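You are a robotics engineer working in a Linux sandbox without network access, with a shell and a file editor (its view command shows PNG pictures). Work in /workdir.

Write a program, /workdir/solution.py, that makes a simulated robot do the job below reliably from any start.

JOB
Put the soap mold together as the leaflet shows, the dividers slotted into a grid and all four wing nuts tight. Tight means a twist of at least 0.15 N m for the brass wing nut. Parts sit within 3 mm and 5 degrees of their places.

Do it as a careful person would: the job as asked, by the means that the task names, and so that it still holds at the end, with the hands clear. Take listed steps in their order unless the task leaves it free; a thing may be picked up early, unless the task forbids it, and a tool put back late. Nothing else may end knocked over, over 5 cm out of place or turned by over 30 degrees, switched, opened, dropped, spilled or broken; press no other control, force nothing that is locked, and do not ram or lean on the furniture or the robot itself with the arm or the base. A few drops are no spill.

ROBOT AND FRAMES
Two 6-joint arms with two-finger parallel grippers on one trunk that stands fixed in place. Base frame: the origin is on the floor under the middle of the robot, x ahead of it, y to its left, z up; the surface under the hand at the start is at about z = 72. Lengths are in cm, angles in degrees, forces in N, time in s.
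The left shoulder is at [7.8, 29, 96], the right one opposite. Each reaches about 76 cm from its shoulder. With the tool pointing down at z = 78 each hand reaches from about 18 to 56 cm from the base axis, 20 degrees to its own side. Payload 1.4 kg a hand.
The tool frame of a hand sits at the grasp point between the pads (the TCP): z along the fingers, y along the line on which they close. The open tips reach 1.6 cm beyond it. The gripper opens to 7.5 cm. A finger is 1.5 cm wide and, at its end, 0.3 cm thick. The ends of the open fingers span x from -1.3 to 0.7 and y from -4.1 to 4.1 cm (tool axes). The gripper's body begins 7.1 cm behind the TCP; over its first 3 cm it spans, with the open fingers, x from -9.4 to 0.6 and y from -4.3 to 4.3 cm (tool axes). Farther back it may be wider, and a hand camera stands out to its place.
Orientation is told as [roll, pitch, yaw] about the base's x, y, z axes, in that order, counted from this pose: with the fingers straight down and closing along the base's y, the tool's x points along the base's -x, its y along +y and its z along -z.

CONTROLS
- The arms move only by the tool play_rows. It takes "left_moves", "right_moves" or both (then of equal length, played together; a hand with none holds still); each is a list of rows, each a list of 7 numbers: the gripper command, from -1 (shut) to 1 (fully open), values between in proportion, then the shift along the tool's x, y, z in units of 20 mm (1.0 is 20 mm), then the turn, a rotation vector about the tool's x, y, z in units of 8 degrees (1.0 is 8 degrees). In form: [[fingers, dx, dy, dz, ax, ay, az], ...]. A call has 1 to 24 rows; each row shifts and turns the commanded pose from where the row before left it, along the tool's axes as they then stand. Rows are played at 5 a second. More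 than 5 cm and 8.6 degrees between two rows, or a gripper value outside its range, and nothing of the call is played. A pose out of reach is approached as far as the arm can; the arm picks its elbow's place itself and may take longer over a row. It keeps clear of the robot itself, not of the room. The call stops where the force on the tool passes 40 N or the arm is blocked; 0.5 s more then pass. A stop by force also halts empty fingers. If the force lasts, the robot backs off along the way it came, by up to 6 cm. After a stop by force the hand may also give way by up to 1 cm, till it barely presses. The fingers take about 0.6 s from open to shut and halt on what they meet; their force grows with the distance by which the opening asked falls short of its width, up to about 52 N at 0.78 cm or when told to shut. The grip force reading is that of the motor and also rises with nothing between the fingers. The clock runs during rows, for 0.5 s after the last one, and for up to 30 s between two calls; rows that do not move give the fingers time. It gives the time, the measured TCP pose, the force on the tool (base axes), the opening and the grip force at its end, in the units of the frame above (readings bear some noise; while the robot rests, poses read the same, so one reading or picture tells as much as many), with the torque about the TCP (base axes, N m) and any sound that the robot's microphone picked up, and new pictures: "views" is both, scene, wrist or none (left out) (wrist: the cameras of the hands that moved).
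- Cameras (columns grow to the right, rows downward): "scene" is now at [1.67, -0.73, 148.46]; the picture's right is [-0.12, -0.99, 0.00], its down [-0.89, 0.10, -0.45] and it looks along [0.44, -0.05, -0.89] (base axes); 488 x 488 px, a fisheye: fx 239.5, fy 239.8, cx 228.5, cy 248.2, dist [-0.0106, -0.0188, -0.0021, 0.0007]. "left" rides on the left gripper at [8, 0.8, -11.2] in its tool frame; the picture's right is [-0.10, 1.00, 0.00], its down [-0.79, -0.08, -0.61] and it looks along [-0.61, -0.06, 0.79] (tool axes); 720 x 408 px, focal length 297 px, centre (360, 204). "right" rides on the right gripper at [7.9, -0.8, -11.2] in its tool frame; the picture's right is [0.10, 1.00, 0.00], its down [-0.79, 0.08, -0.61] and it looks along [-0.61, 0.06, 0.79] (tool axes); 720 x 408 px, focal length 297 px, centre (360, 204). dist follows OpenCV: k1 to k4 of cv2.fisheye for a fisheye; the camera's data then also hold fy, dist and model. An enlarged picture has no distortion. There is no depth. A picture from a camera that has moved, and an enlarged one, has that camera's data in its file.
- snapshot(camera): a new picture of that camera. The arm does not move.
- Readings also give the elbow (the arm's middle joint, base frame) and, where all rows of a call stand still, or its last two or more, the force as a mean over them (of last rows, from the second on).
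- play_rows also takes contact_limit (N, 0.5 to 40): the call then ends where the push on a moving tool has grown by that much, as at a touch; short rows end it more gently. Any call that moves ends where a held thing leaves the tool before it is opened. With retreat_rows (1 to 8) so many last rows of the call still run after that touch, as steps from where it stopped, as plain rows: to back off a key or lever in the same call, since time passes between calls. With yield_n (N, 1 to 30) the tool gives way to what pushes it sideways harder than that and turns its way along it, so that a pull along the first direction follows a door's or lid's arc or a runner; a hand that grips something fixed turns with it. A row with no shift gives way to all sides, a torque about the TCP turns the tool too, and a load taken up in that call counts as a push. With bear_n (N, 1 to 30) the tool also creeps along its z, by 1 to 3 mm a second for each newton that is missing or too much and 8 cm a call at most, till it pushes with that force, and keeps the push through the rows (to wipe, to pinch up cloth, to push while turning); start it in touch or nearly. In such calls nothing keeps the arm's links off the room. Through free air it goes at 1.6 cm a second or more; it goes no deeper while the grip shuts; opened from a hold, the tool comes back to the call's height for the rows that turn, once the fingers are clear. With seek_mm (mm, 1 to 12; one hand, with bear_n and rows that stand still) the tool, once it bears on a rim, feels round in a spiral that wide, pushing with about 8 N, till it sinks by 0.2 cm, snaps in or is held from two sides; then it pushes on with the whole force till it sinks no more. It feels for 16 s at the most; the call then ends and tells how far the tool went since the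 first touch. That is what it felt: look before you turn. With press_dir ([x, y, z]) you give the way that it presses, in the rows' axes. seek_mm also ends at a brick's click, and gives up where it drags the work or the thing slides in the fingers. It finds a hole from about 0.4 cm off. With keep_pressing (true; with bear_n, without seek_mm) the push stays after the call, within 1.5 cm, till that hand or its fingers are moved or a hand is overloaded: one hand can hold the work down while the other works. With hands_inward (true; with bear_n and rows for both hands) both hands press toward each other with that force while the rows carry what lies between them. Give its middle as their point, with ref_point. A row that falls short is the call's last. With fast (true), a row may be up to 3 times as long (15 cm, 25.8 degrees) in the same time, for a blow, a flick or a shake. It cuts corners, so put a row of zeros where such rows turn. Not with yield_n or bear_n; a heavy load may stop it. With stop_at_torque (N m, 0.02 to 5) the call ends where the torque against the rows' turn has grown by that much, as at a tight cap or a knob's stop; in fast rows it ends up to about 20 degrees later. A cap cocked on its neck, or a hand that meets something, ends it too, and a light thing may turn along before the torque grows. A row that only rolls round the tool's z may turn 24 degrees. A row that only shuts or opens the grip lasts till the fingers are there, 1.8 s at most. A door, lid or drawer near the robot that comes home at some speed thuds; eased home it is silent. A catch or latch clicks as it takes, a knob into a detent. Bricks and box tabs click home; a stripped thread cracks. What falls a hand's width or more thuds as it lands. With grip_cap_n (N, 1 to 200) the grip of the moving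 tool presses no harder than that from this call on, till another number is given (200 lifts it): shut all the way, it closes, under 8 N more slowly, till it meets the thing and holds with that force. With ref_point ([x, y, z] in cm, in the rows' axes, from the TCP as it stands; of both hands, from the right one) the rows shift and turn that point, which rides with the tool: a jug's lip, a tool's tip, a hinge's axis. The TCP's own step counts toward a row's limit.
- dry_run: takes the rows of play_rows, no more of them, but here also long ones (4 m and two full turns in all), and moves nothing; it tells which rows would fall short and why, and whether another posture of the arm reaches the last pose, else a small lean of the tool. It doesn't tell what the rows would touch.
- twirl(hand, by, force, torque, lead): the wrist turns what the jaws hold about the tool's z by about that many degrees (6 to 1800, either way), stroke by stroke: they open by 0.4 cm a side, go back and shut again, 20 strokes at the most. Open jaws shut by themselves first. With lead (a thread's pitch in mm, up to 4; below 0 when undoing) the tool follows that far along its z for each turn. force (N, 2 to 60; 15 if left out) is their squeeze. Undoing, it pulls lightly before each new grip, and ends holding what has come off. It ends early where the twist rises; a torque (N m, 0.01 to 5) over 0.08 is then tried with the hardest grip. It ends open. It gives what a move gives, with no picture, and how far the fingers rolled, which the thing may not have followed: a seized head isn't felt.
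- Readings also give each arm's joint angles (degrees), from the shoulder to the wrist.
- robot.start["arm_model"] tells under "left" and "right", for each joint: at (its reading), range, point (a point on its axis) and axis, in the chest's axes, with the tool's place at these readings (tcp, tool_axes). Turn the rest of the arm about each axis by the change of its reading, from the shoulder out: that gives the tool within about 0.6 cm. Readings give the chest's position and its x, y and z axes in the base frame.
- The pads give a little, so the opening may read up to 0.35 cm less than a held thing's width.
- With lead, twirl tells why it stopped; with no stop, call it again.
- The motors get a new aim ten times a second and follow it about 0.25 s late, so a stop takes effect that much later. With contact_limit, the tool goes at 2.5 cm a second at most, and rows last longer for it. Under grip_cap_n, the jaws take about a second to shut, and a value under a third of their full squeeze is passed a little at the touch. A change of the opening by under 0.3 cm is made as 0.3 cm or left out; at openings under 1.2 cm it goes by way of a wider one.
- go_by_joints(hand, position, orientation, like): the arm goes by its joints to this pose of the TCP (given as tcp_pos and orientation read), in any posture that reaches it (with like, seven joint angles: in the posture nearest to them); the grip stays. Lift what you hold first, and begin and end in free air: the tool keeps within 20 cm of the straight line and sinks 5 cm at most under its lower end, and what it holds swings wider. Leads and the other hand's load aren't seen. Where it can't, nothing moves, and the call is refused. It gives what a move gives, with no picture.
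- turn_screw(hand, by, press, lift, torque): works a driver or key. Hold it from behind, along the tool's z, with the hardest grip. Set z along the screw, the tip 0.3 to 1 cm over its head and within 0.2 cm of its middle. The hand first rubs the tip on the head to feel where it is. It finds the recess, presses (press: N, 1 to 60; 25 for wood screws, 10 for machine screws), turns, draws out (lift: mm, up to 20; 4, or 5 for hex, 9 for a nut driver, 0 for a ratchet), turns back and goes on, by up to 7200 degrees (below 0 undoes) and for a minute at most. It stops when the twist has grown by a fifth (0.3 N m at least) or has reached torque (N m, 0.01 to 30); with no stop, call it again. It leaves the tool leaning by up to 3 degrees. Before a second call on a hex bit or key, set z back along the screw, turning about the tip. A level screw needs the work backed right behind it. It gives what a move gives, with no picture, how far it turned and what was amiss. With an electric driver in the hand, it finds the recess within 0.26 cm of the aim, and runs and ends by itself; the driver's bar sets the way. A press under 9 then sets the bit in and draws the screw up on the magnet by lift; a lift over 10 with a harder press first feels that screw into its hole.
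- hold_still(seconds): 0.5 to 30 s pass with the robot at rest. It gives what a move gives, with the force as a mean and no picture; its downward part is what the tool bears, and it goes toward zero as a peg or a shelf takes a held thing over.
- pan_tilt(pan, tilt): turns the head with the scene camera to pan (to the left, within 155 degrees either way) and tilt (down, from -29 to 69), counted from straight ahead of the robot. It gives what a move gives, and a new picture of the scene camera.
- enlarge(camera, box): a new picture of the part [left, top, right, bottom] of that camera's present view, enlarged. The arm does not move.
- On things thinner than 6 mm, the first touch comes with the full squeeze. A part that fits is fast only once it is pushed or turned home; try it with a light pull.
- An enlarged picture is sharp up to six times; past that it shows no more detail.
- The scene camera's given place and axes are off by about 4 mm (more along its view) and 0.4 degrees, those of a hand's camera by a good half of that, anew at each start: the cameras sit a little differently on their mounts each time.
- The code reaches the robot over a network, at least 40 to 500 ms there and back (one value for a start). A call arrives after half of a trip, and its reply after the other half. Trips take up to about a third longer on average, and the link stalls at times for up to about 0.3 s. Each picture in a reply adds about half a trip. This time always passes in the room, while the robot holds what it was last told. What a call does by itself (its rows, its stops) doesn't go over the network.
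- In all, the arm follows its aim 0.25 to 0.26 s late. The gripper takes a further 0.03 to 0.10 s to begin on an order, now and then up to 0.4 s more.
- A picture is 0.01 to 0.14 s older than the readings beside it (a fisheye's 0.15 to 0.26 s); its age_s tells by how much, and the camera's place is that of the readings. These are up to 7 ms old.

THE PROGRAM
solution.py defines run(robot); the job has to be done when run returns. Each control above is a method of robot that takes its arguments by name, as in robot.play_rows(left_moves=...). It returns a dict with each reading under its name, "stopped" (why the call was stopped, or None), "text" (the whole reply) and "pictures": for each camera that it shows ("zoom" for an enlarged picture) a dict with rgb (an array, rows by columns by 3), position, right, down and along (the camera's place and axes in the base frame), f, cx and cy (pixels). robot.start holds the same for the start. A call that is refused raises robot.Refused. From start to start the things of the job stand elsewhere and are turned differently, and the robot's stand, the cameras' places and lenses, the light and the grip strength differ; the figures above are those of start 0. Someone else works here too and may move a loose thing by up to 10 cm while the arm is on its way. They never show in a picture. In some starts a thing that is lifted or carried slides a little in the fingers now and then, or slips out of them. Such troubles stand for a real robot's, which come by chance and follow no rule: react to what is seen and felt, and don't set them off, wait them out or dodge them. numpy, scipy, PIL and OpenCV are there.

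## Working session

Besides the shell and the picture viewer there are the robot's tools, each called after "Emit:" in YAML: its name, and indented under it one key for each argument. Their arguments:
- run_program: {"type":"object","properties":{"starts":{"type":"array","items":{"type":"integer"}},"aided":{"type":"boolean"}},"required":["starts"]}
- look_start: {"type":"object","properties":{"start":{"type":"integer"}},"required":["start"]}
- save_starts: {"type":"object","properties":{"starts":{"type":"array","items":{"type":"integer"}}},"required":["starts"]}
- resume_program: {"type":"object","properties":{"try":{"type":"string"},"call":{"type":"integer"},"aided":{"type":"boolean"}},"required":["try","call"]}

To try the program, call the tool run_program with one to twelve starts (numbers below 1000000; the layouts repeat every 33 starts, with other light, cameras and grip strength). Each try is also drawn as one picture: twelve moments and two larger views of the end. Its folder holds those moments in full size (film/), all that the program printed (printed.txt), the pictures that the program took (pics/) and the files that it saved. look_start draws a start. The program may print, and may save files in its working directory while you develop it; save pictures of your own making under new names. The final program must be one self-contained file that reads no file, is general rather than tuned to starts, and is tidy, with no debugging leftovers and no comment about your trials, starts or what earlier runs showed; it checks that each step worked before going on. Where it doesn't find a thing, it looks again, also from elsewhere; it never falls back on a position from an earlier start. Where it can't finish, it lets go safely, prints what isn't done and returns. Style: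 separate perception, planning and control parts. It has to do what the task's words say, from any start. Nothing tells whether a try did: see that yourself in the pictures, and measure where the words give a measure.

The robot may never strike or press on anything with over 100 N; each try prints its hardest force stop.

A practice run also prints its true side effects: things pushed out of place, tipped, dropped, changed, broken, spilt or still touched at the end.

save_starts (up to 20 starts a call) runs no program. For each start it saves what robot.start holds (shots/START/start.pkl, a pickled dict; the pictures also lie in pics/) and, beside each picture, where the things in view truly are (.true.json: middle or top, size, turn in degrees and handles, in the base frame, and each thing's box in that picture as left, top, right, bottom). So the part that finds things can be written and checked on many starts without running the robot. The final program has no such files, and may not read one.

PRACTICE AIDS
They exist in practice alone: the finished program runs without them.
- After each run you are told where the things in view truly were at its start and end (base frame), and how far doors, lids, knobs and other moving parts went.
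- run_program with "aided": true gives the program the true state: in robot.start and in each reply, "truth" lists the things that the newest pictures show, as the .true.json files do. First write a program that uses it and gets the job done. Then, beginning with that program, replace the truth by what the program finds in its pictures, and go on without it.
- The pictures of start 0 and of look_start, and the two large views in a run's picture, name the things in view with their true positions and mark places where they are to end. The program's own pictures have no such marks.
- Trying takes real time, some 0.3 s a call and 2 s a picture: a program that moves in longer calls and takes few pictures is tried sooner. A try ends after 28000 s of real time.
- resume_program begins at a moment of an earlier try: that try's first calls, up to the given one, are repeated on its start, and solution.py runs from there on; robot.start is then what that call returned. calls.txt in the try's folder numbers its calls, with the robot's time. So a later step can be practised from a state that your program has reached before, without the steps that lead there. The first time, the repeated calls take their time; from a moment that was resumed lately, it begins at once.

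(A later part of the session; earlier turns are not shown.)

```bash
cd /workdir/dev; cat src/c_vision.py
```

```text
# ======================================================================================
# Perception: fitting the models' edges to pictures
# ======================================================================================

# A material's look on an upward face: log brightness, log(red / green), log(blue / green).
# The last number is the share of its colour that it keeps in deep shade.
LOOKS = np.array([
    [3.95, -0.28, 0.20, 0.0],   # TABLE
    [4.85, 0.30, -0.48, 0.6],   # PINE
    [4.35, 0.40, -0.50, 0.5],   # OAK
    [3.95, 0.28, -0.38, 0.2],   # RACK
    [3.70, 0.25, -0.12, 0.2],   # DARK
    [4.55, -0.32, -0.24, 0.4],  # GREEN
    [5.25, 0.04, -0.04, 0.0],   # WHITE
    [5.05, 0.05, -0.05, 0.0],   # SHEET
    [4.50, 0.07, -0.08, 0.0],   # LINER
    [4.20, 0.38, -0.58, 0.3],   # BRASS
    [4.20, 0.10, -0.08, 0.0],   # STEEL
    [3.30, 0.30, -0.30, 0.0],   # HOLE
    [3.60, 0.00, 0.05, 0.0],    # FINGER
    [4.00, 0.00, 0.05, 0.0],    # ROBOT
    [4.30, 0.00, 0.00, 0.0],    # UNKNOWN
])
SIDE_SHADE = 0.35            # how much darker an upright face is
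BRIGHTNESS_WEIGHT = 0.5


def colour_miss(looks, expected):
    """How far measured colours are from all that a material can show in light and shade."""
    colour, seen = expected[..., 1:3], looks[..., 1:]
    share = (seen * colour).sum(-1) / ((colour ** 2).sum(-1) + 1e-6)
    return np.linalg.norm(seen - colour * np.clip(share, expected[..., 3], 1.6)[..., None], axis=-1)


def told_pose(picture):
    axes = np.column_stack([picture["right"], picture["down"], picture["along"]])
    return frame(picture["position"], Rotation.from_matrix(axes).as_matrix())


class View:
    """One picture with its camera. The pose's columns are the picture's right, down and along."""

    def __init__(self, picture, pose=None, blockers=(), veils=(), tint=(0, 0, 0)):
        self.picture, self.rgb = picture, picture["rgb"].astype(np.float32)
        self.told = told_pose(picture)
        self.pose = self.told.copy() if pose is None else pose
        self.f, self.centre = picture["f"], np.array([picture["cx"], picture["cy"]]) - 0.5
        self.size = np.array(self.rgb.shape[1::-1])
        self._blockers = [(b.shape, inverse(self.pose) @ b.pose) for b in blockers]
        self._veils = [(b.shape, inverse(self.pose) @ b.pose) for b in veils]
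        logs = np.log(cv2.GaussianBlur(self.rgb, (0, 0), 0.7) + 12)
        self.looks = np.dstack([logs.mean(2), logs[..., 0] - logs[..., 1], logs[..., 2] - logs[..., 1]])
        self.looks -= np.float32(tint)

    @property
    def eye(self):
        return self.pose[:3, 3]

    @property
    def blockers(self):
        """The robot's own parts, which keep their place in the picture."""
        return [Body("robot", self.pose @ pose, shape) for shape, pose in self._blockers]

    @property
    def veils(self):
        """Parts of the robot that are only roughly known: what lies behind them may or may not show."""
        return [Body("robot", self.pose @ pose, shape) for shape, pose in self._veils]

    def project(self, points):
        """Pixels and depths of points."""
        local = (points - self.eye) @ self.pose[:3, :3]
        depth = local[..., 2]
        return self.centre + self.f * local[..., :2] / np.maximum(depth, 1e-3)[..., None], depth

    def rays(self, pixels):
        """Directions through pixels, scaled to a depth of one."""
        plane = (np.asarray(pixels, float) - self.centre) / self.f
        return np.concatenate([plane, np.ones_like(plane[..., :1])], -1) @ self.pose[:3, :3].T

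    def on_level(self, pixels, z):
        rays = self.rays(pixels)
        return self.eye + rays * ((z - self.eye[2]) / rays[..., 2])[..., None]

    def inside(self, pixels, margin=0):
        return ((pixels >= margin) & (pixels <= self.size - 1 - margin)).all(-1)

    def sample(self, image, pixels):
        grid = pixels.reshape(len(pixels), -1, 2).astype(np.float32)
        values = cv2.remap(image, grid, None, cv2.INTER_LINEAR, borderMode=cv2.BORDER_REPLICATE)
        return values.reshape(pixels.shape[:-1] + image.shape[2:])

    def covers(self, corners, pixels):
        """Which pixels lie within the picture of these corners' bounds."""
        spots, depth = self.project(corners)
        if depth.min() < 0.5:
            return np.full(len(pixels), depth.max() > 0.5)
        return ((pixels >= spots.min(0)) & (pixels <= spots.max(0))).all(1)

    def cast(self, pixels, bodies):
        """What each pixel should show: depth, number of the body (-1 for none), material, normal."""
        rays = self.rays(pixels)
        downward = rays[:, 2] < -0.05
        depth = np.where(downward, (TABLE_Z - self.eye[2]) / np.minimum(rays[:, 2], -0.05), 1e4)
        spot = self.eye + rays * depth[:, None]
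        on_table = downward & (spot[:, 0] > 12) & (spot[:, 0] < 90) & (np.abs(spot[:, 1]) < 70)
        material = np.where(on_table, TABLE, UNKNOWN)
        owner, normal = np.full(len(pixels), -1), np.tile(Z, (len(pixels), 1))
        for number, body in enumerate(bodies):
            near = np.nonzero(self.covers(apply(body.pose, body.shape.corners), pixels))[0]
            if not len(near):
                continue
            eye, local = apply(inverse(body.pose), self.eye), rays[near] @ body.pose[:3, :3]
            for solid in body.shape.solids:
                some = np.nonzero(self.covers(apply(body.pose, solid.corners), pixels[near]))[0]
                if not len(some):
                    continue
                rate = local[some] @ solid.planes[:, :3].T
                rate[np.abs(rate) < 1e-9] = 1e-9
                cross = -(solid.planes[:, :3] @ eye + solid.planes[:, 3]) / rate
                entries = np.where(rate < 0, cross, -np.inf)
                entry, leave = entries.max(1), np.where(rate > 0, cross, np.inf).min(1)
                hit = (entry < leave) & (entry > 0) & (entry < depth[near[some]] - 1e-6)
                index = near[some[hit]]
                depth[index], owner[index], material[index] = entry[hit], number, solid.material
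                normal[index] = solid.planes[entries[hit].argmax(1), :3] @ body.pose[:3, :3].T
        return depth, owner, material, normal


def tint_of(views, things):
    """A camera's colour cast, from what its views show of the upward faces of known things."""
    materials, looks = [], []
    for view in views:
        pixels = 3.0 + 6 * np.argwhere(np.ones(view.size // 6))
        _, _, material, normal = view.cast(pixels, things + view.blockers + view.veils)
        materials.append(np.where(normal[:, 2] > 0.9, material, UNKNOWN))
        looks.append(view.sample(view.looks, pixels[:, None])[:, 0])
    materials, looks = np.concatenate(materials), np.concatenate(looks)
    casts = [np.median(looks[materials == m], 0) - LOOKS[m, :3] for m in (TABLE, PINE, OAK, RACK, DARK, GREEN)
             if (materials == m).sum() > 10]
    return np.median(casts, 0) * (0, 1, 1)


def set_poses(movers, poses):
    for mover, pose in zip(movers, poses):
        mover.pose = pose


class Freedom:
    """A way in which bodies or views may be off together: spread holds one-sigma twists as columns."""

    def __init__(self, movers, pivot, spread):
        self.movers, self.pivot, self.spread = list(movers), np.array(pivot, float), spread
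        self.state = np.zeros(spread.shape[1])

    def step(self, change):
        twist = self.spread @ change
        for mover in self.movers:
            mover.pose = twisted(mover.pose, twist, self.pivot)
        self.pivot = self.pivot + twist[:3]
        self.state = self.state + change


def spread_of(shift, degrees, axes=np.eye(3)):
    """One-sigma twists: shifts along the axes and turns about them; zeros are left out."""
    spread = np.zeros((6, 6))
    spread[:3, :3] = axes * np.broadcast_to(shift, 3)
    spread[3:, 3:] = axes * np.broadcast_to(degrees, 3) * DEG
    return spread[:, np.abs(spread).sum(0) > 0]


def sliding(bodies, shift, degrees):
    """The freedom of things that stand on the table."""
    return Freedom(bodies, np.mean([b.position for b in bodies], 0),
                   spread_of((shift, shift, 0), (0, 0, degrees)))


class Edges:
    """The model edges that one view should show, and how well each offset across them fits."""

    def __init__(self, view, targets, scenery, gap):
        self.view = view
        bodies = list(targets) + [b for b in scenery if b not in targets] + view.blockers
        found = [self._facing(body, gap) for body in targets]
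        self.owner = np.concatenate([np.full(len(f[0]), i) for i, f in enumerate(found)])
        self.points, self.pixels, self.across, self.depth = (np.concatenate(c) for c in zip(*found))
        count = len(self.owner)
        probes = np.concatenate([self.pixels + side * self.across for side in (-1.2, 1.2, -0.05, 0.05)])
        depth, owner, material, normal = (a.reshape(4, count, *a.shape[1:]) for a in view.cast(probes, bodies))
        hidden = depth[2:].min(0) < self.depth - 0.12
        same = (material[0] == material[1]) & ((normal[0] * normal[1]).sum(1) > 0.9) \
            & (np.abs(depth[0] - depth[1]) < 0.3 + 6 * self.depth / view.f)
        keep = ~hidden & ~same & (owner[:2] == self.owner).any(0) & (material[:2] != ROBOT).all(0)
        self.materials = material[:2]
        self.expected = LOOKS[material[:2]]
        self.expected[..., 0] -= SIDE_SHADE * (1 - np.clip(normal[:2, :, 2], 0, 1))
        self.materials, self.expected = self.materials[:, keep], self.expected[:, keep]
        for name in ("owner", "points", "pixels", "across", "depth"):
            setattr(self, name, getattr(self, name)[keep])
        self.veiled = view.cast(self.pixels, view.veils)[1] >= 0

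    def _facing(self, body, gap):
        """Points on a body's outline and on its creases that face the camera, about gap pixels apart."""
        shape, view = body.shape, self.view
        sight = apply(inverse(body.pose), view.eye) - shape.points
        front1, front2 = (sight * shape.normals1).sum(1) > 0, (sight * shape.normals2).sum(1) > 0
        keep = np.nonzero((front1 != front2) | (front1 & shape.crease))[0]
        points = apply(body.pose, shape.points[keep])
        pixels, depth = view.project(points)
        along = (view.project(points + 0.01 * shape.tangents[keep] @ body.pose[:3, :3].T)[0] - pixels) / 0.01
        apart = np.linalg.norm(along, axis=1) * shape.spacing[keep]
        good = (depth > 2) & view.inside(pixels, 4) & (shape.rank[keep] < apart / gap) & (apart > 0.3)
        return points[good], pixels[good], unit(along[good])[:, ::-1] * (1, -1), depth[good]

    def rates(self, targets, freedom):
        """Pixels by which each point moves across its edge for one sigma of a freedom."""
        view = self.view
        sign = np.array([body in freedom.movers for body in targets], float)[self.owner] \
            - (view in freedom.movers)
        back = -(self.across * (self.pixels - view.centre)).sum(1) / view.f
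        pull = np.column_stack([self.across, back]) @ view.pose[:3, :3].T * (view.f / self.depth)[:, None]
        return np.hstack([pull, np.cross(self.points - freedom.pivot, pull)]) @ freedom.spread * sign[:, None]

    def _profile(self, image, offsets):
        line = self.pixels[:, None] + self.across[:, None] * offsets[..., None]
        along = self.across[:, None, ::-1] * (1.2, -1.2)
        return sum(self.view.sample(image, line + k * along) for k in (-1, 0, 1)) / 3

    def scores(self, reach):
        """For whole-pixel offsets within reach: how much the picture there looks like this edge."""
        looks = self._profile(self.view.looks, np.arange(-reach - 2.0, reach + 3)[None])
        sides = np.stack([looks[:, :-4], looks[:, 4:]])
        weights = np.array([BRIGHTNESS_WEIGHT, 1, 1])
        step = (looks[:, 3:-1] + looks[:, 4:] - looks[:, :-4] - looks[:, 1:-3]) * weights / 2
        wanted = ((self.expected[1] - self.expected[0])[:, :3] * weights)[:, None]
        size = np.linalg.norm(wanted, axis=2)
        known = self.materials != UNKNOWN
        signed = (known.all(0) & (self.materials[0] != self.materials[1]))[:, None] & (size > 0.15)
        hue = wanted * (0, 1, 1)
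        along = np.maximum((step * wanted).sum(2) / np.maximum(size, 0.1),
                           (step * hue).sum(2) / np.maximum(np.linalg.norm(hue, axis=2), 0.3))
        self.contrast = np.maximum(np.where(signed, along, 0.7 * np.linalg.norm(step, axis=2)), 0)
        strength = self.contrast ** 2 / (self.contrast ** 2 + (0.2 * np.clip(size, 0.25, 0.8)) ** 2)
        slack = 0.15 + 0.1 * size + 0.15 * np.isin(self.materials, (STEEL, WHITE, HOLE))[..., None]
        miss = (colour_miss(sides, self.expected[:, :, None]) / slack) ** 2
        return strength * np.exp(-0.5 * (miss * known[..., None]).sum(0))

    def sharpen(self, offsets):
        """Moves whole-pixel offsets onto the steepest change of colour."""
        steps = np.arange(-3, 3.01, 0.5)
        colours = self._profile(self.view.rgb, offsets[:, None] + steps)
        way = unit(colours[:, 9:11].mean(1) - colours[:, 2:4].mean(1))
        slope = np.maximum(np.einsum("nsc,nc->ns", colours[:, 2:] - colours[:, :-2], way), 0)
        slope = np.maximum(slope - 0.3 * slope[:, 3:8].max(1, keepdims=True), 0) + 1e-6
        centre = np.zeros(len(offsets))
        for _ in range(3):
            weight = slope * np.exp(-0.5 * ((steps[1:-1] - centre[:, None]) / 1.3) ** 2)
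            centre = (weight * steps[1:-1]).sum(1) / weight.sum(1)
        return offsets + centre


class Match:
    """The outcome of a fit: how well each body's edges are borne out, and what doubt is left."""

    def __init__(self, targets, seen, agreement, freedoms, covariance):
        self.targets, self.agreement = targets, agreement
        self.owner = np.concatenate([np.zeros(0, int)] + [edges.owner for edges in seen])
        self.veiled = np.concatenate([np.zeros(0, bool)] + [edges.veiled for edges in seen])
        self.freedoms, self.covariance = freedoms, covariance

    def _of(self, bodies):
        return np.isin(self.owner, [i for i, body in enumerate(self.targets) if body in bodies or not bodies])

    def expected(self, *bodies):
        """How many edge points should show."""
        return float(np.where(self.veiled, self.agreement, 1)[self._of(bodies)].sum())

    def support(self, *bodies):
        return float(self.agreement[self._of(bodies)].sum())

    def quality(self, *bodies):
        return self.support(*bodies) / (self.expected(*bodies) + 3)

    def doubt(self, mover, point, against=None):
        """The standard deviation of a mover's point along x, y and z, against another mover's."""
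        rates = np.hstack([
            (f.spread[:3] + np.cross(f.spread[3:].T, point - f.pivot).T)
            * ((mover in f.movers) - (against in f.movers)) for f in self.freedoms])
        return np.sqrt(np.diag(rates @ self.covariance @ rates.T))


def search_freedoms(scores, rates, state, reach, random):
    """The step that puts most edge points on likely edges, by a narrowing random search."""
    if len(scores) > 500:
        some = random.choice(len(scores), 500, replace=False)
        scores, rates = scores[some], rates[some]
    rows = np.arange(len(scores)) * scores.shape[1]
    mean, root = -state, np.eye(len(state))
    for _ in range(9):
        blur = max(0.3 * np.median(np.linalg.norm(rates @ root, axis=1)), 0.8)
        field = ndimage.gaussian_filter1d(ndimage.maximum_filter1d(scores, 2 * int(blur / 2) + 1, axis=1),
                                          blur * 0.7, axis=1, mode="constant")
        field[:, [0, -1]] = field.mean(1, keepdims=True)
        steps = mean + random.standard_normal((700, len(state))) @ root.T
        offsets = np.clip(np.rint(steps @ rates.T + reach), 0, 2 * reach).astype(np.intp)
        worth = field.ravel()[offsets + rows].mean(1) - 0.002 * ((steps + state) ** 2).sum(1)
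        best = steps[np.argsort(-worth)[:35]]
        mean = best[:12].mean(0)
        root = np.linalg.cholesky(0.75 * (best - mean).T @ (best - mean) / 35 + 0.25 * root @ root.T
                                  + 1e-9 * np.eye(len(state)))
    return mean


def fit(views, targets, freedoms, scenery=(), searches=1, gap=6.0):
    """Moves bodies and views within their freedoms till the targets' edges lie on the pictures' edges."""
    random = np.random.default_rng(1)
    splits = np.cumsum([len(f.state) for f in freedoms])[:-1]
    match = Match(targets, [], np.zeros(0), freedoms, np.eye(sum(len(f.state) for f in freedoms)))
    for stage in range(searches + 2):
        seen = [e for e in (Edges(view, targets, scenery, gap) for view in views if targets) if len(e.owner)]
        if not seen:
            break
        state = np.concatenate([f.state for f in freedoms])
        rates = np.vstack([np.hstack([e.rates(targets, f) for f in freedoms]) for e in seen])
        reach = 5
        if stage < searches:
            reach = int(np.clip(2.5 * np.percentile(np.linalg.norm(rates, axis=1), 80) + 3, 6, 70))
        scores = np.vstack([e.scores(reach) for e in seen])
        step = search_freedoms(scores, rates, state, reach, random) if stage < searches else 0 * state
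        contrast = np.vstack([e.contrast for e in seen])
        peaks = scores * (contrast >= ndimage.maximum_filter1d(contrast, 3, axis=1))
        bounds = np.cumsum([len(e.owner) for e in seen])[:-1]
        for width in (2.5, 1.5, 1.0) if stage <= searches else (1.2, 0.8):
            apart = np.arange(-reach, reach + 1) - (rates @ step)[:, None]
            pick = (peaks / (1 + (apart / width) ** 2)).argmax(1)
            worth = peaks[np.arange(len(pick)), pick]
            offsets = np.concatenate([e.sharpen(o) for e, o in zip(seen, np.split(pick - reach, bounds))])
            for _ in range(4):
                agreement = worth / (1 + ((offsets - rates @ step) / width) ** 2) ** 2
                information = rates.T @ (rates * agreement[:, None]) + np.eye(len(state))
                step = np.linalg.solve(information, rates.T @ (agreement * offsets) - state)
        for freedom, change in zip(freedoms, np.split(step, splits)):
            freedom.step(change)
        agreement = worth / (1 + ((offsets - rates @ step) / 1.3) ** 4)
        match = Match(targets, seen, agreement, freedoms, np.linalg.inv(information))
    return match
```

```bash
cd /workdir/dev; cat src/c_vision2.py
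```

```text
# ======================================================================================
# Perception: finding things on the table
# ======================================================================================

def ramp(values, start, end):
    return np.clip((values - start) / (end - start), 0, 1)


def likeness(looks, material):
    """From 0 to 1, how much pixels look like a material."""
    light, red, blue = np.moveaxis(looks, -1, 0)
    warm, leafy = red - blue, -(red + blue) / 2
    if material == TABLE:
        return ramp(warm, -0.05, -0.2) * ramp(leafy, 0.2, 0.12)
    if material == GREEN:
        return ramp(leafy, 0.1, 0.2) * ramp(red, -0.02, -0.15)
    if material == DARK:
        return ramp(red, 0.0, 0.15) * ramp(light, 4.3, 4.0) * ramp(blue, -0.45, -0.3)
    if material in (WHITE, SHEET):
        return ramp(np.abs(warm - 0.1), 0.45, 0.3) * ramp(light, 4.1, 4.6) * ramp(leafy, 0.2, 0.1)
    if material == PINE:
        return ramp(warm, 0.3, 0.5) * ramp(light, 3.6, 4.2)
    return ramp(warm, 0.2, 0.5)


def rest_pose(kind, rotation):
    """The pose of a thing turned so, on the table over the origin."""
    corners = np.vstack([solid.corners for solid in SHAPES[kind].solids]) @ rotation.T
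    return frame((0, 0, TABLE_Z - corners[:, 2].min()), rotation)


def footprint(body):
    """The convex outline of a body seen from straight above."""
    return cv2.convexHull(apply(body.pose, body.shape.corners)[:, :2].astype(np.float32))[:, 0]


def overlap(a, b):
    """The area that two bodies' footprints share."""
    return cv2.intersectConvexConvex(footprint(a), footprint(b))[0]


class TableMap:
    """Views from one place, laid onto the table's plane."""

    CELL = 0.2
    ORIGIN, SIZE = np.array([8.0, -80.0]), np.array([480, 780])

    def __init__(self, views):
        self.views, self.eye = views, views[0].eye
        spots = self.ORIGIN + self.CELL * np.moveaxis(np.indices(self.SIZE), 0, -1)
        spots = np.dstack([spots, np.full(self.SIZE, TABLE_Z)])
        self.looks, best = np.zeros((*self.SIZE, 3), np.float32), np.zeros(self.SIZE)
        for view in views:
            pixels, depth = view.project(spots)
            inset = np.minimum(pixels, view.size - 1 - pixels).min(2) * (depth > 1)
            better = inset > best
            self.looks[better], best[better] = view.sample(view.looks, pixels)[better], inset[better]
        self.unknown = best <= 0
        blue = cv2.morphologyEx((likeness(self.looks, TABLE) > 0.7).astype(np.uint8), cv2.MORPH_OPEN,
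                                np.ones((9, 9), np.uint8))
        count, labels, stats, _ = cv2.connectedComponentsWithStats(blue)
        large = np.isin(labels, 1 + np.nonzero(stats[1:, 4] > 0.1 * stats[1:, 4].max(initial=0))[0])
        self.table = np.zeros(self.SIZE, np.uint8)
        if large.any():
            cv2.fillConvexPoly(self.table, cv2.convexHull(np.argwhere(large)[:, ::-1]), 1)

    def cells(self, points):
        """Where points appear in the map, as rows and columns."""
        drop = np.maximum(self.eye[2] - points[..., 2:], 1.0)
        spots = self.eye[:2] + (points[..., :2] - self.eye[:2]) * (self.eye[2] - TABLE_Z) / drop
        return (spots - self.ORIGIN) / self.CELL

    def bears(self, body):
        """Whether all of a body stands on the part of the table that is seen."""
        cells = np.clip(np.rint((footprint(body) - self.ORIGIN) / self.CELL).astype(int), 0, self.SIZE - 1)
        return bool(cv2.dilate(self.table, np.ones((9, 9), np.uint8))[tuple(cells.T)].all())

    def covered(self, bodies):
        mask = np.zeros(self.SIZE, np.uint8)
        for body in bodies:
            for solid in body.shape.solids:
                cells = np.rint(self.cells(apply(body.pose, solid.corners))).astype(np.int32)
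                cv2.fillConvexPoly(mask, cv2.convexHull(cells[:, ::-1].copy()), 1)
        return cv2.dilate(mask, np.ones((3, 3), np.uint8)) > 0

    def _probes(self, pieces, centre):
        """Cells just inside and just outside the outlines of convex pieces, counted from a centre."""
        inside, outside = [], []
        for corners in pieces:
            outline = cv2.convexHull((self.cells(corners) - self.cells(centre)).astype(np.float32))[:, 0]
            for a, b in zip(outline, np.roll(outline, 1, 0)):
                count = int(min(length(b - a) / 6 + 0.7, 14 / len(pieces) + 2))
                spots = a + (b - a) * ((np.arange(count) + 0.5) / max(count, 1))[:, None]
                normal = unit(b - a)[::-1] * (1, -1)
                normal *= np.sign(normal @ (a - outline.mean(0)))
                inside.append(spots - 1.5 * normal)
                outside.append(spots + 2.5 * normal)
        return (np.rint(np.vstack(spots)).astype(int) for spots in (inside, outside))

    def candidates(self, pieces, material, known, yaws, count, spacing=0.4):
        """The likeliest shifts and turns, as poses, of convex pieces of one material."""
        field = likeness(self.looks, material)
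        hidden = self.covered(known) | self.unknown
        middle = np.vstack(pieces).mean(0)
        spots = self.ORIGIN + spacing * np.argwhere(np.ones((self.SIZE * self.CELL / spacing).astype(int)))
        spots = spots[self.table[tuple(((spots - self.ORIGIN) / self.CELL + 0.5).astype(int).T)] > 0]
        cells = np.rint(self.cells(np.column_stack([spots, np.full(len(spots), middle[2])]))).astype(int)
        cells = np.clip(cells, 0, self.SIZE - 1)
        near = cv2.dilate(field * ~hidden, np.ones((4 * len(pieces) ** 2 - 3,) * 2, np.uint8))
        keep = near[tuple(cells.T)] > 0.6
        spots, cells = spots[keep], cells[keep]
        field[hidden] = 0.3
        found = []
        blocks = np.floor(spots / (0.15 * (self.eye[2] - TABLE_Z)))
        for block in np.unique(blocks, axis=0):
            some = (blocks == block).all(1)
            centre = np.r_[spots[some].mean(0), middle[2]]
            for yaw in yaws:
                pose = flat(*centre, yaw) @ frame(-middle)
                inside, outside = (
                    field[tuple(np.moveaxis(np.clip(cells[some, None] + probes, 0, self.SIZE - 1), 2, 0))].mean(1)
                    for probes in self._probes([apply(pose, piece) for piece in pieces], centre))
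                worth = inside - 0.8 * outside
                found += [(worth[i], *spots[some][i], yaw) for i in np.argsort(-worth)[:2]]
        picked = []
        for worth, x, y, yaw in sorted(found, reverse=True):
            if worth > 0.2 and len(picked) < count and all(np.hypot(x - a, y - b) > 2.5 for a, b, _ in picked):
                picked.append((x, y, yaw))
        return [flat(x, y, middle[2], yaw) @ frame(-middle) for x, y, yaw in picked]

    def blobs(self, material, known, least, most):
        """The middles of unexplained patches of a material, with areas between least and most."""
        mask = (likeness(self.looks, material) > 0.5) & ~self.covered(known) & ~self.unknown
        mask = cv2.morphologyEx(mask.astype(np.uint8), cv2.MORPH_CLOSE, np.ones((3, 3), np.uint8))
        mask = cv2.morphologyEx(mask, cv2.MORPH_OPEN, np.ones((2, 2), np.uint8))
        _, _, stats, middles = cv2.connectedComponentsWithStats(mask)
        return [self.ORIGIN + self.CELL * middle[::-1] for stat, middle in zip(stats[1:], middles[1:])
                if least < stat[4] * self.CELL ** 2 < most and self.table[tuple(middle[::-1].astype(int))]]


def best_fit(views, groups, scenery, shift, degrees, gap=4.0):
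    """Fits alternative groups of bodies on the table; gives them with their qualities, best first."""
    rated = [(fit(views, group, [sliding(group, shift, degrees)], scenery, gap=gap).quality(), group)
             for group in groups]
    return sorted(rated, key=lambda pair: -pair[0])


def standing_candidates(table, kind, known):
    """Walls or bars that may stand on the table, each with the quality of its fit."""
    home = rest_pose(kind, np.eye(3))
    poses = table.candidates([apply(home, SHAPES[kind].corners)], DARK if kind == "bar" else PINE, known,
                             np.arange(0, 180, 4) * DEG, 6)
    rated = best_fit(table.views, [[Body(kind, pose @ home)] for pose in poses], known, 0.4, 2.5)
    return [(quality, body) for quality, (body,) in rated if table.bears(body)]


def find_base(table, known):
    sheet = SHAPES["base"].solids[1].corners + Z * TABLE_Z
    poses = table.candidates([sheet], SHEET, known, np.arange(-90, 90, 4) * DEG, 3, spacing=0.6)
    rated = best_fit(table.views, [[Body("base", pose @ frame(Z * TABLE_Z))] for pose in poses], known, 0.5, 2.5)
    return rated[0][1] if rated and rated[0][0] > LEAST_QUALITY else []


def find_leaflet(table, known):
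    foot = np.array([(x, y, TABLE_Z + z) for x, z in ((0, 0), (2.5, 4.7)) for y in both(21.0)])
    poses = table.candidates([foot], SHEET, known, np.arange(-45, 45, 3) * DEG, 4, spacing=0.6)
    rated = best_fit(table.views, [[Body("leaflet", pose @ frame(Z * TABLE_Z))] for pose in poses], known, 1.0, 2)
    return rated[0][1] if rated and rated[0][0] > LEAST_QUALITY else []


def find_rack(table, kind, known):
    """A full rack, followed by its dividers."""
    colour, material, count = ("green", GREEN, 4) if kind == "green rack" else ("white", WHITE, 2)
    homes = [frame((0, (i - (count - 1) / 2) * RACK_PITCH, TABLE_Z + RACK_FLOOR + DIVIDER_HEIGHT / 2))
             for i in range(count)]
    upper = SHAPES[colour + " divider"].corners.clip((-99, -99, -0.5), 99)
    poses = table.candidates([apply(home, upper) for home in homes], material, known,
                             np.arange(-90, 90, 4) * DEG, 3)
    groups = [[Body(kind, pose @ frame(Z * TABLE_Z))]
              + [Body(colour + " divider", pose @ home) for home in homes] for pose in poses]
    rated = best_fit(table.views, groups, known, 0.4, 2.5)
    return rated[0][1] if rated and rated[0][0] > LEAST_QUALITY else []


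NUT_LYING, NUT_NOSED = turn(X * 90 * DEG), turn(X * 121 * DEG)      # on its side, and tipped onto its wings


def lies(body):
    """Whether a body is a nut that does not stand on its foot."""
    return body.kind == "nut" and body.pose[2, 2] < 0.5


def level_pose(body):
    """A body's pose; for a nut on its side, with its wings rolled level."""
    if not lies(body) or body.pose[2, 2] < -0.3:
        return body.pose
    return frame(body.position, turn(Z * np.arctan2(body.pose[0, 2], -body.pose[1, 2])) @ NUT_LYING)


def resting_freedoms(group, shift, degrees):
    """How things on the table may be off; a nut on its side may also have rolled."""
    first = group[0]
    freedoms = [sliding(group, shift, degrees)]
    if lies(first) and first.pose[2, 2] > -0.3:
        freedoms.append(Freedom(group, first.position, spread_of(0, (0, 0, 12), first.pose[:3, :3])))
    return freedoms


def identify_nut(views, spot, scenery, shift):
    """The nut that fits best with its middle near a spot, lying or standing, and the fit's quality."""
    rated = []
    for rest, span in ((NUT_LYING, 360), (NUT_NOSED, 360), (np.eye(3), 180)):
        for yaw in np.arange(0, span, 36) * DEG:
            pose = rest_pose("nut", turn(Z * yaw) @ rest)
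            nut = Body("nut", shifted(pose, np.r_[spot - 0.85 * pose[:2, 2], 0]))
            rated.append((fit(views, [nut], resting_freedoms([nut], shift, 14), scenery, gap=2.0).quality(), nut))
    return max(rated, key=lambda pair: pair[0])


def brass_near(views, point, scenery):
    """The middle of the unexplained brass that a hand's views show round a point on the table."""
    spot = point[:2]
    for view, radius in ((views[0], 4.0), (views[0], 2.4)):
        grid = np.array(list(itertools.product(np.arange(-radius, radius, 0.15), repeat=2)))
        spots = spot + grid[np.linalg.norm(grid, axis=1) < radius]
        pixels = view.project(np.column_stack([spots, np.full(len(spots), TABLE_Z + 0.75)]))[0]
        weights = likeness(view.sample(view.looks, pixels[:, None])[:, 0], BRASS) * view.inside(pixels) \
            * (view.cast(pixels, scenery + view.blockers)[1] < 0)
        if weights.sum() > 15:
            spot = weights @ spots / weights.sum()
    return spot


def nut_candidates(table, known):
    spots = table.blobs(BRASS, known, 0.8, 9)
    return [identify_nut(table.views, spot + (table.eye[:2] - spot) * 0.75 / (table.eye[2] - TABLE_Z), known, 0.25)
            for spot in spots]


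def find_parts(table, kind, known, count, bias=lambda body: 0):
    """Up to count loose parts of a kind, among what the known things leave unexplained."""
    rated = nut_candidates(table, known) if kind == "nut" else standing_candidates(table, kind, known)
    found = []
    for quality, body in sorted(rated, key=lambda pair: -pair[0] - bias(pair[1])):
        if min(quality, quality + bias(body)) > LEAST_QUALITY and len(found) < count \
                and all(overlap(body, other) < 2 for other in known + found):
            found.append(body)
    if kind.endswith("wall"):
        for wall in found:
            face_grooves(table.views, wall, known + found, 0.0)
    return found


def find_moved(views, group, scenery):
    """Searches the ground round a group of bodies for where it has gone; tells whether it was found."""
    before, pivot = [body.pose for body in group], group[0].position
    targets = [body for body in group if body.kind not in ROUGH_KINDS] or group
    rated = []
    for x, y, yaw in itertools.product(np.arange(-10, 11, 4.0), np.arange(-10, 11, 4.0), np.array([0, -18, 18]) * DEG):
        if np.hypot(x, y) < 12:
            set_poses(group, [twisted(pose, np.r_[x, y, 0, Z * yaw], pivot) for pose in before])
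            match = fit(views, targets, [sliding(group, 1.3, 6)], scenery, searches=2, gap=14.0)
            rated.append((match.quality() * min(match.expected() / 30, 1), [body.pose for body in group]))
    quality, poses = max(rated, key=lambda pair: pair[0])
    set_poses(group, poses if quality > 0.35 else before)
    return quality > 0.35


def find_lengthwise(views, group, body, scenery):
    """Slides a group along one of its bodies, if the ends show that it lies elsewhere; tells whether they do."""
    before, along = [member.pose for member in group], body.pose[:3, :3]
    targets = [member for member in group if member.kind not in ROUGH_KINDS]
    rated = []
    for shift in np.arange(-10, 10.1, 1.25):
        set_poses(group, [shifted(pose, along[:, 0] * shift) for pose in before])
        freedom = Freedom(group, body.position, spread_of((0.4, 0.03, 0), (0, 0, 0.2), along))
        match = fit(views, targets, [freedom], scenery, gap=5.0)
        rated.append((match.quality() + 0.04 * (shift == 0), shift, [member.pose for member in group]))
    _, shift, poses = max(rated, key=lambda option: option[0])
    set_poses(group, poses if shift else before)
    return shift != 0


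def groove_evidence(views, wall, scenery):
    """How much more the notches of a wall's grooves show on the believed side of its top than on the other."""
    x, y = (STUD_Y, 0.85) if wall.kind == "long wall" else (WHITE_PLACES[1], 0.44)
    others, evidence = [body for body in scenery if body is not wall], 0.0
    for view, end in itertools.product(views, both(x)):
        rows = [[(end + along, side, WALL_HEIGHT / 2) for along in (-1.3, -0.2, 0, 0.2, 1.3)] for side in both(y)]
        pixels, depth = view.project(apply(wall.pose, rows))
        nearest = view.cast(pixels.reshape(-1, 2), others + view.blockers + view.veils)[0]
        if view.inside(pixels, 2).all() and (nearest > depth.ravel() - 0.3).all():
            looks = view.sample(view.looks, pixels)
            notches = np.linalg.norm(looks[:, 1:4] - looks[:, ::4].mean(1, keepdims=True), axis=2).max(1)
            evidence += notches[0] - notches[1]
    return evidence


def face_grooves(views, wall, scenery, least=0.25):
    """Turns a wall round if its grooves show on the other side; tells whether they do."""
    evidence = groove_evidence(views, wall, scenery)
    if "report" in globals(): report("  grooves", round(evidence, 2))   # DEV
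    if evidence < -least:
        wall.pose = wall.pose @ flat(0, 0, 0, np.pi)
    return evidence < -least


LEAST_QUALITY = 0.25
ROUGH_KINDS = ("leaflet", "white rack", "green rack")     # their models are too rough to measure by


def rigid_groups(things):
    """Each rack with the dividers in it, and every other thing alone."""
    racks = [body for body in things if body.kind.endswith("rack")]
    groups = [[rack] + [b for b in things if b.kind.endswith("divider") and overlap(rack, b) > 2]
              for rack in racks]
    return groups + [[body] for body in things if not any(body in group for group in groups)]


KIT = {"base": 1, "leaflet": 1, "green rack": 1, "white rack": 1, "long wall": 2, "short wall": 2, "bar": 2, "nut": 4}


def lacking(things):
    """How many things of each kind are still to be found."""
    return collections.Counter(KIT) - collections.Counter(body.kind for body in things)


def survey(views, known=()):
    """The things of the kit, other than those known, that views from one place show on the table."""
    table, things = TableMap(views), list(known)
    for kind, count in lacking(known).items():
        if kind == "base":
            things += find_base(table, things)
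        elif kind == "leaflet":
            things += find_leaflet(table, things)
        elif kind.endswith("rack"):
            things += find_rack(table, kind, things)
        else:
            things += find_parts(table, kind, things, count)
    return things[len(known):]


def qualities(views, things):
    """For each thing that the views should show well enough to tell, how well they bear it out."""
    targets = [body for body in things if body.kind not in ROUGH_KINDS]
    match = fit(views, targets, [Freedom([view], view.eye, spread_of(0.02, 0.02)) for view in views], things,
                searches=0, gap=4.0)
    return {body: match.quality(body) for body in targets if match.expected(body) > (8 if body.kind == "nut" else 25)}
```

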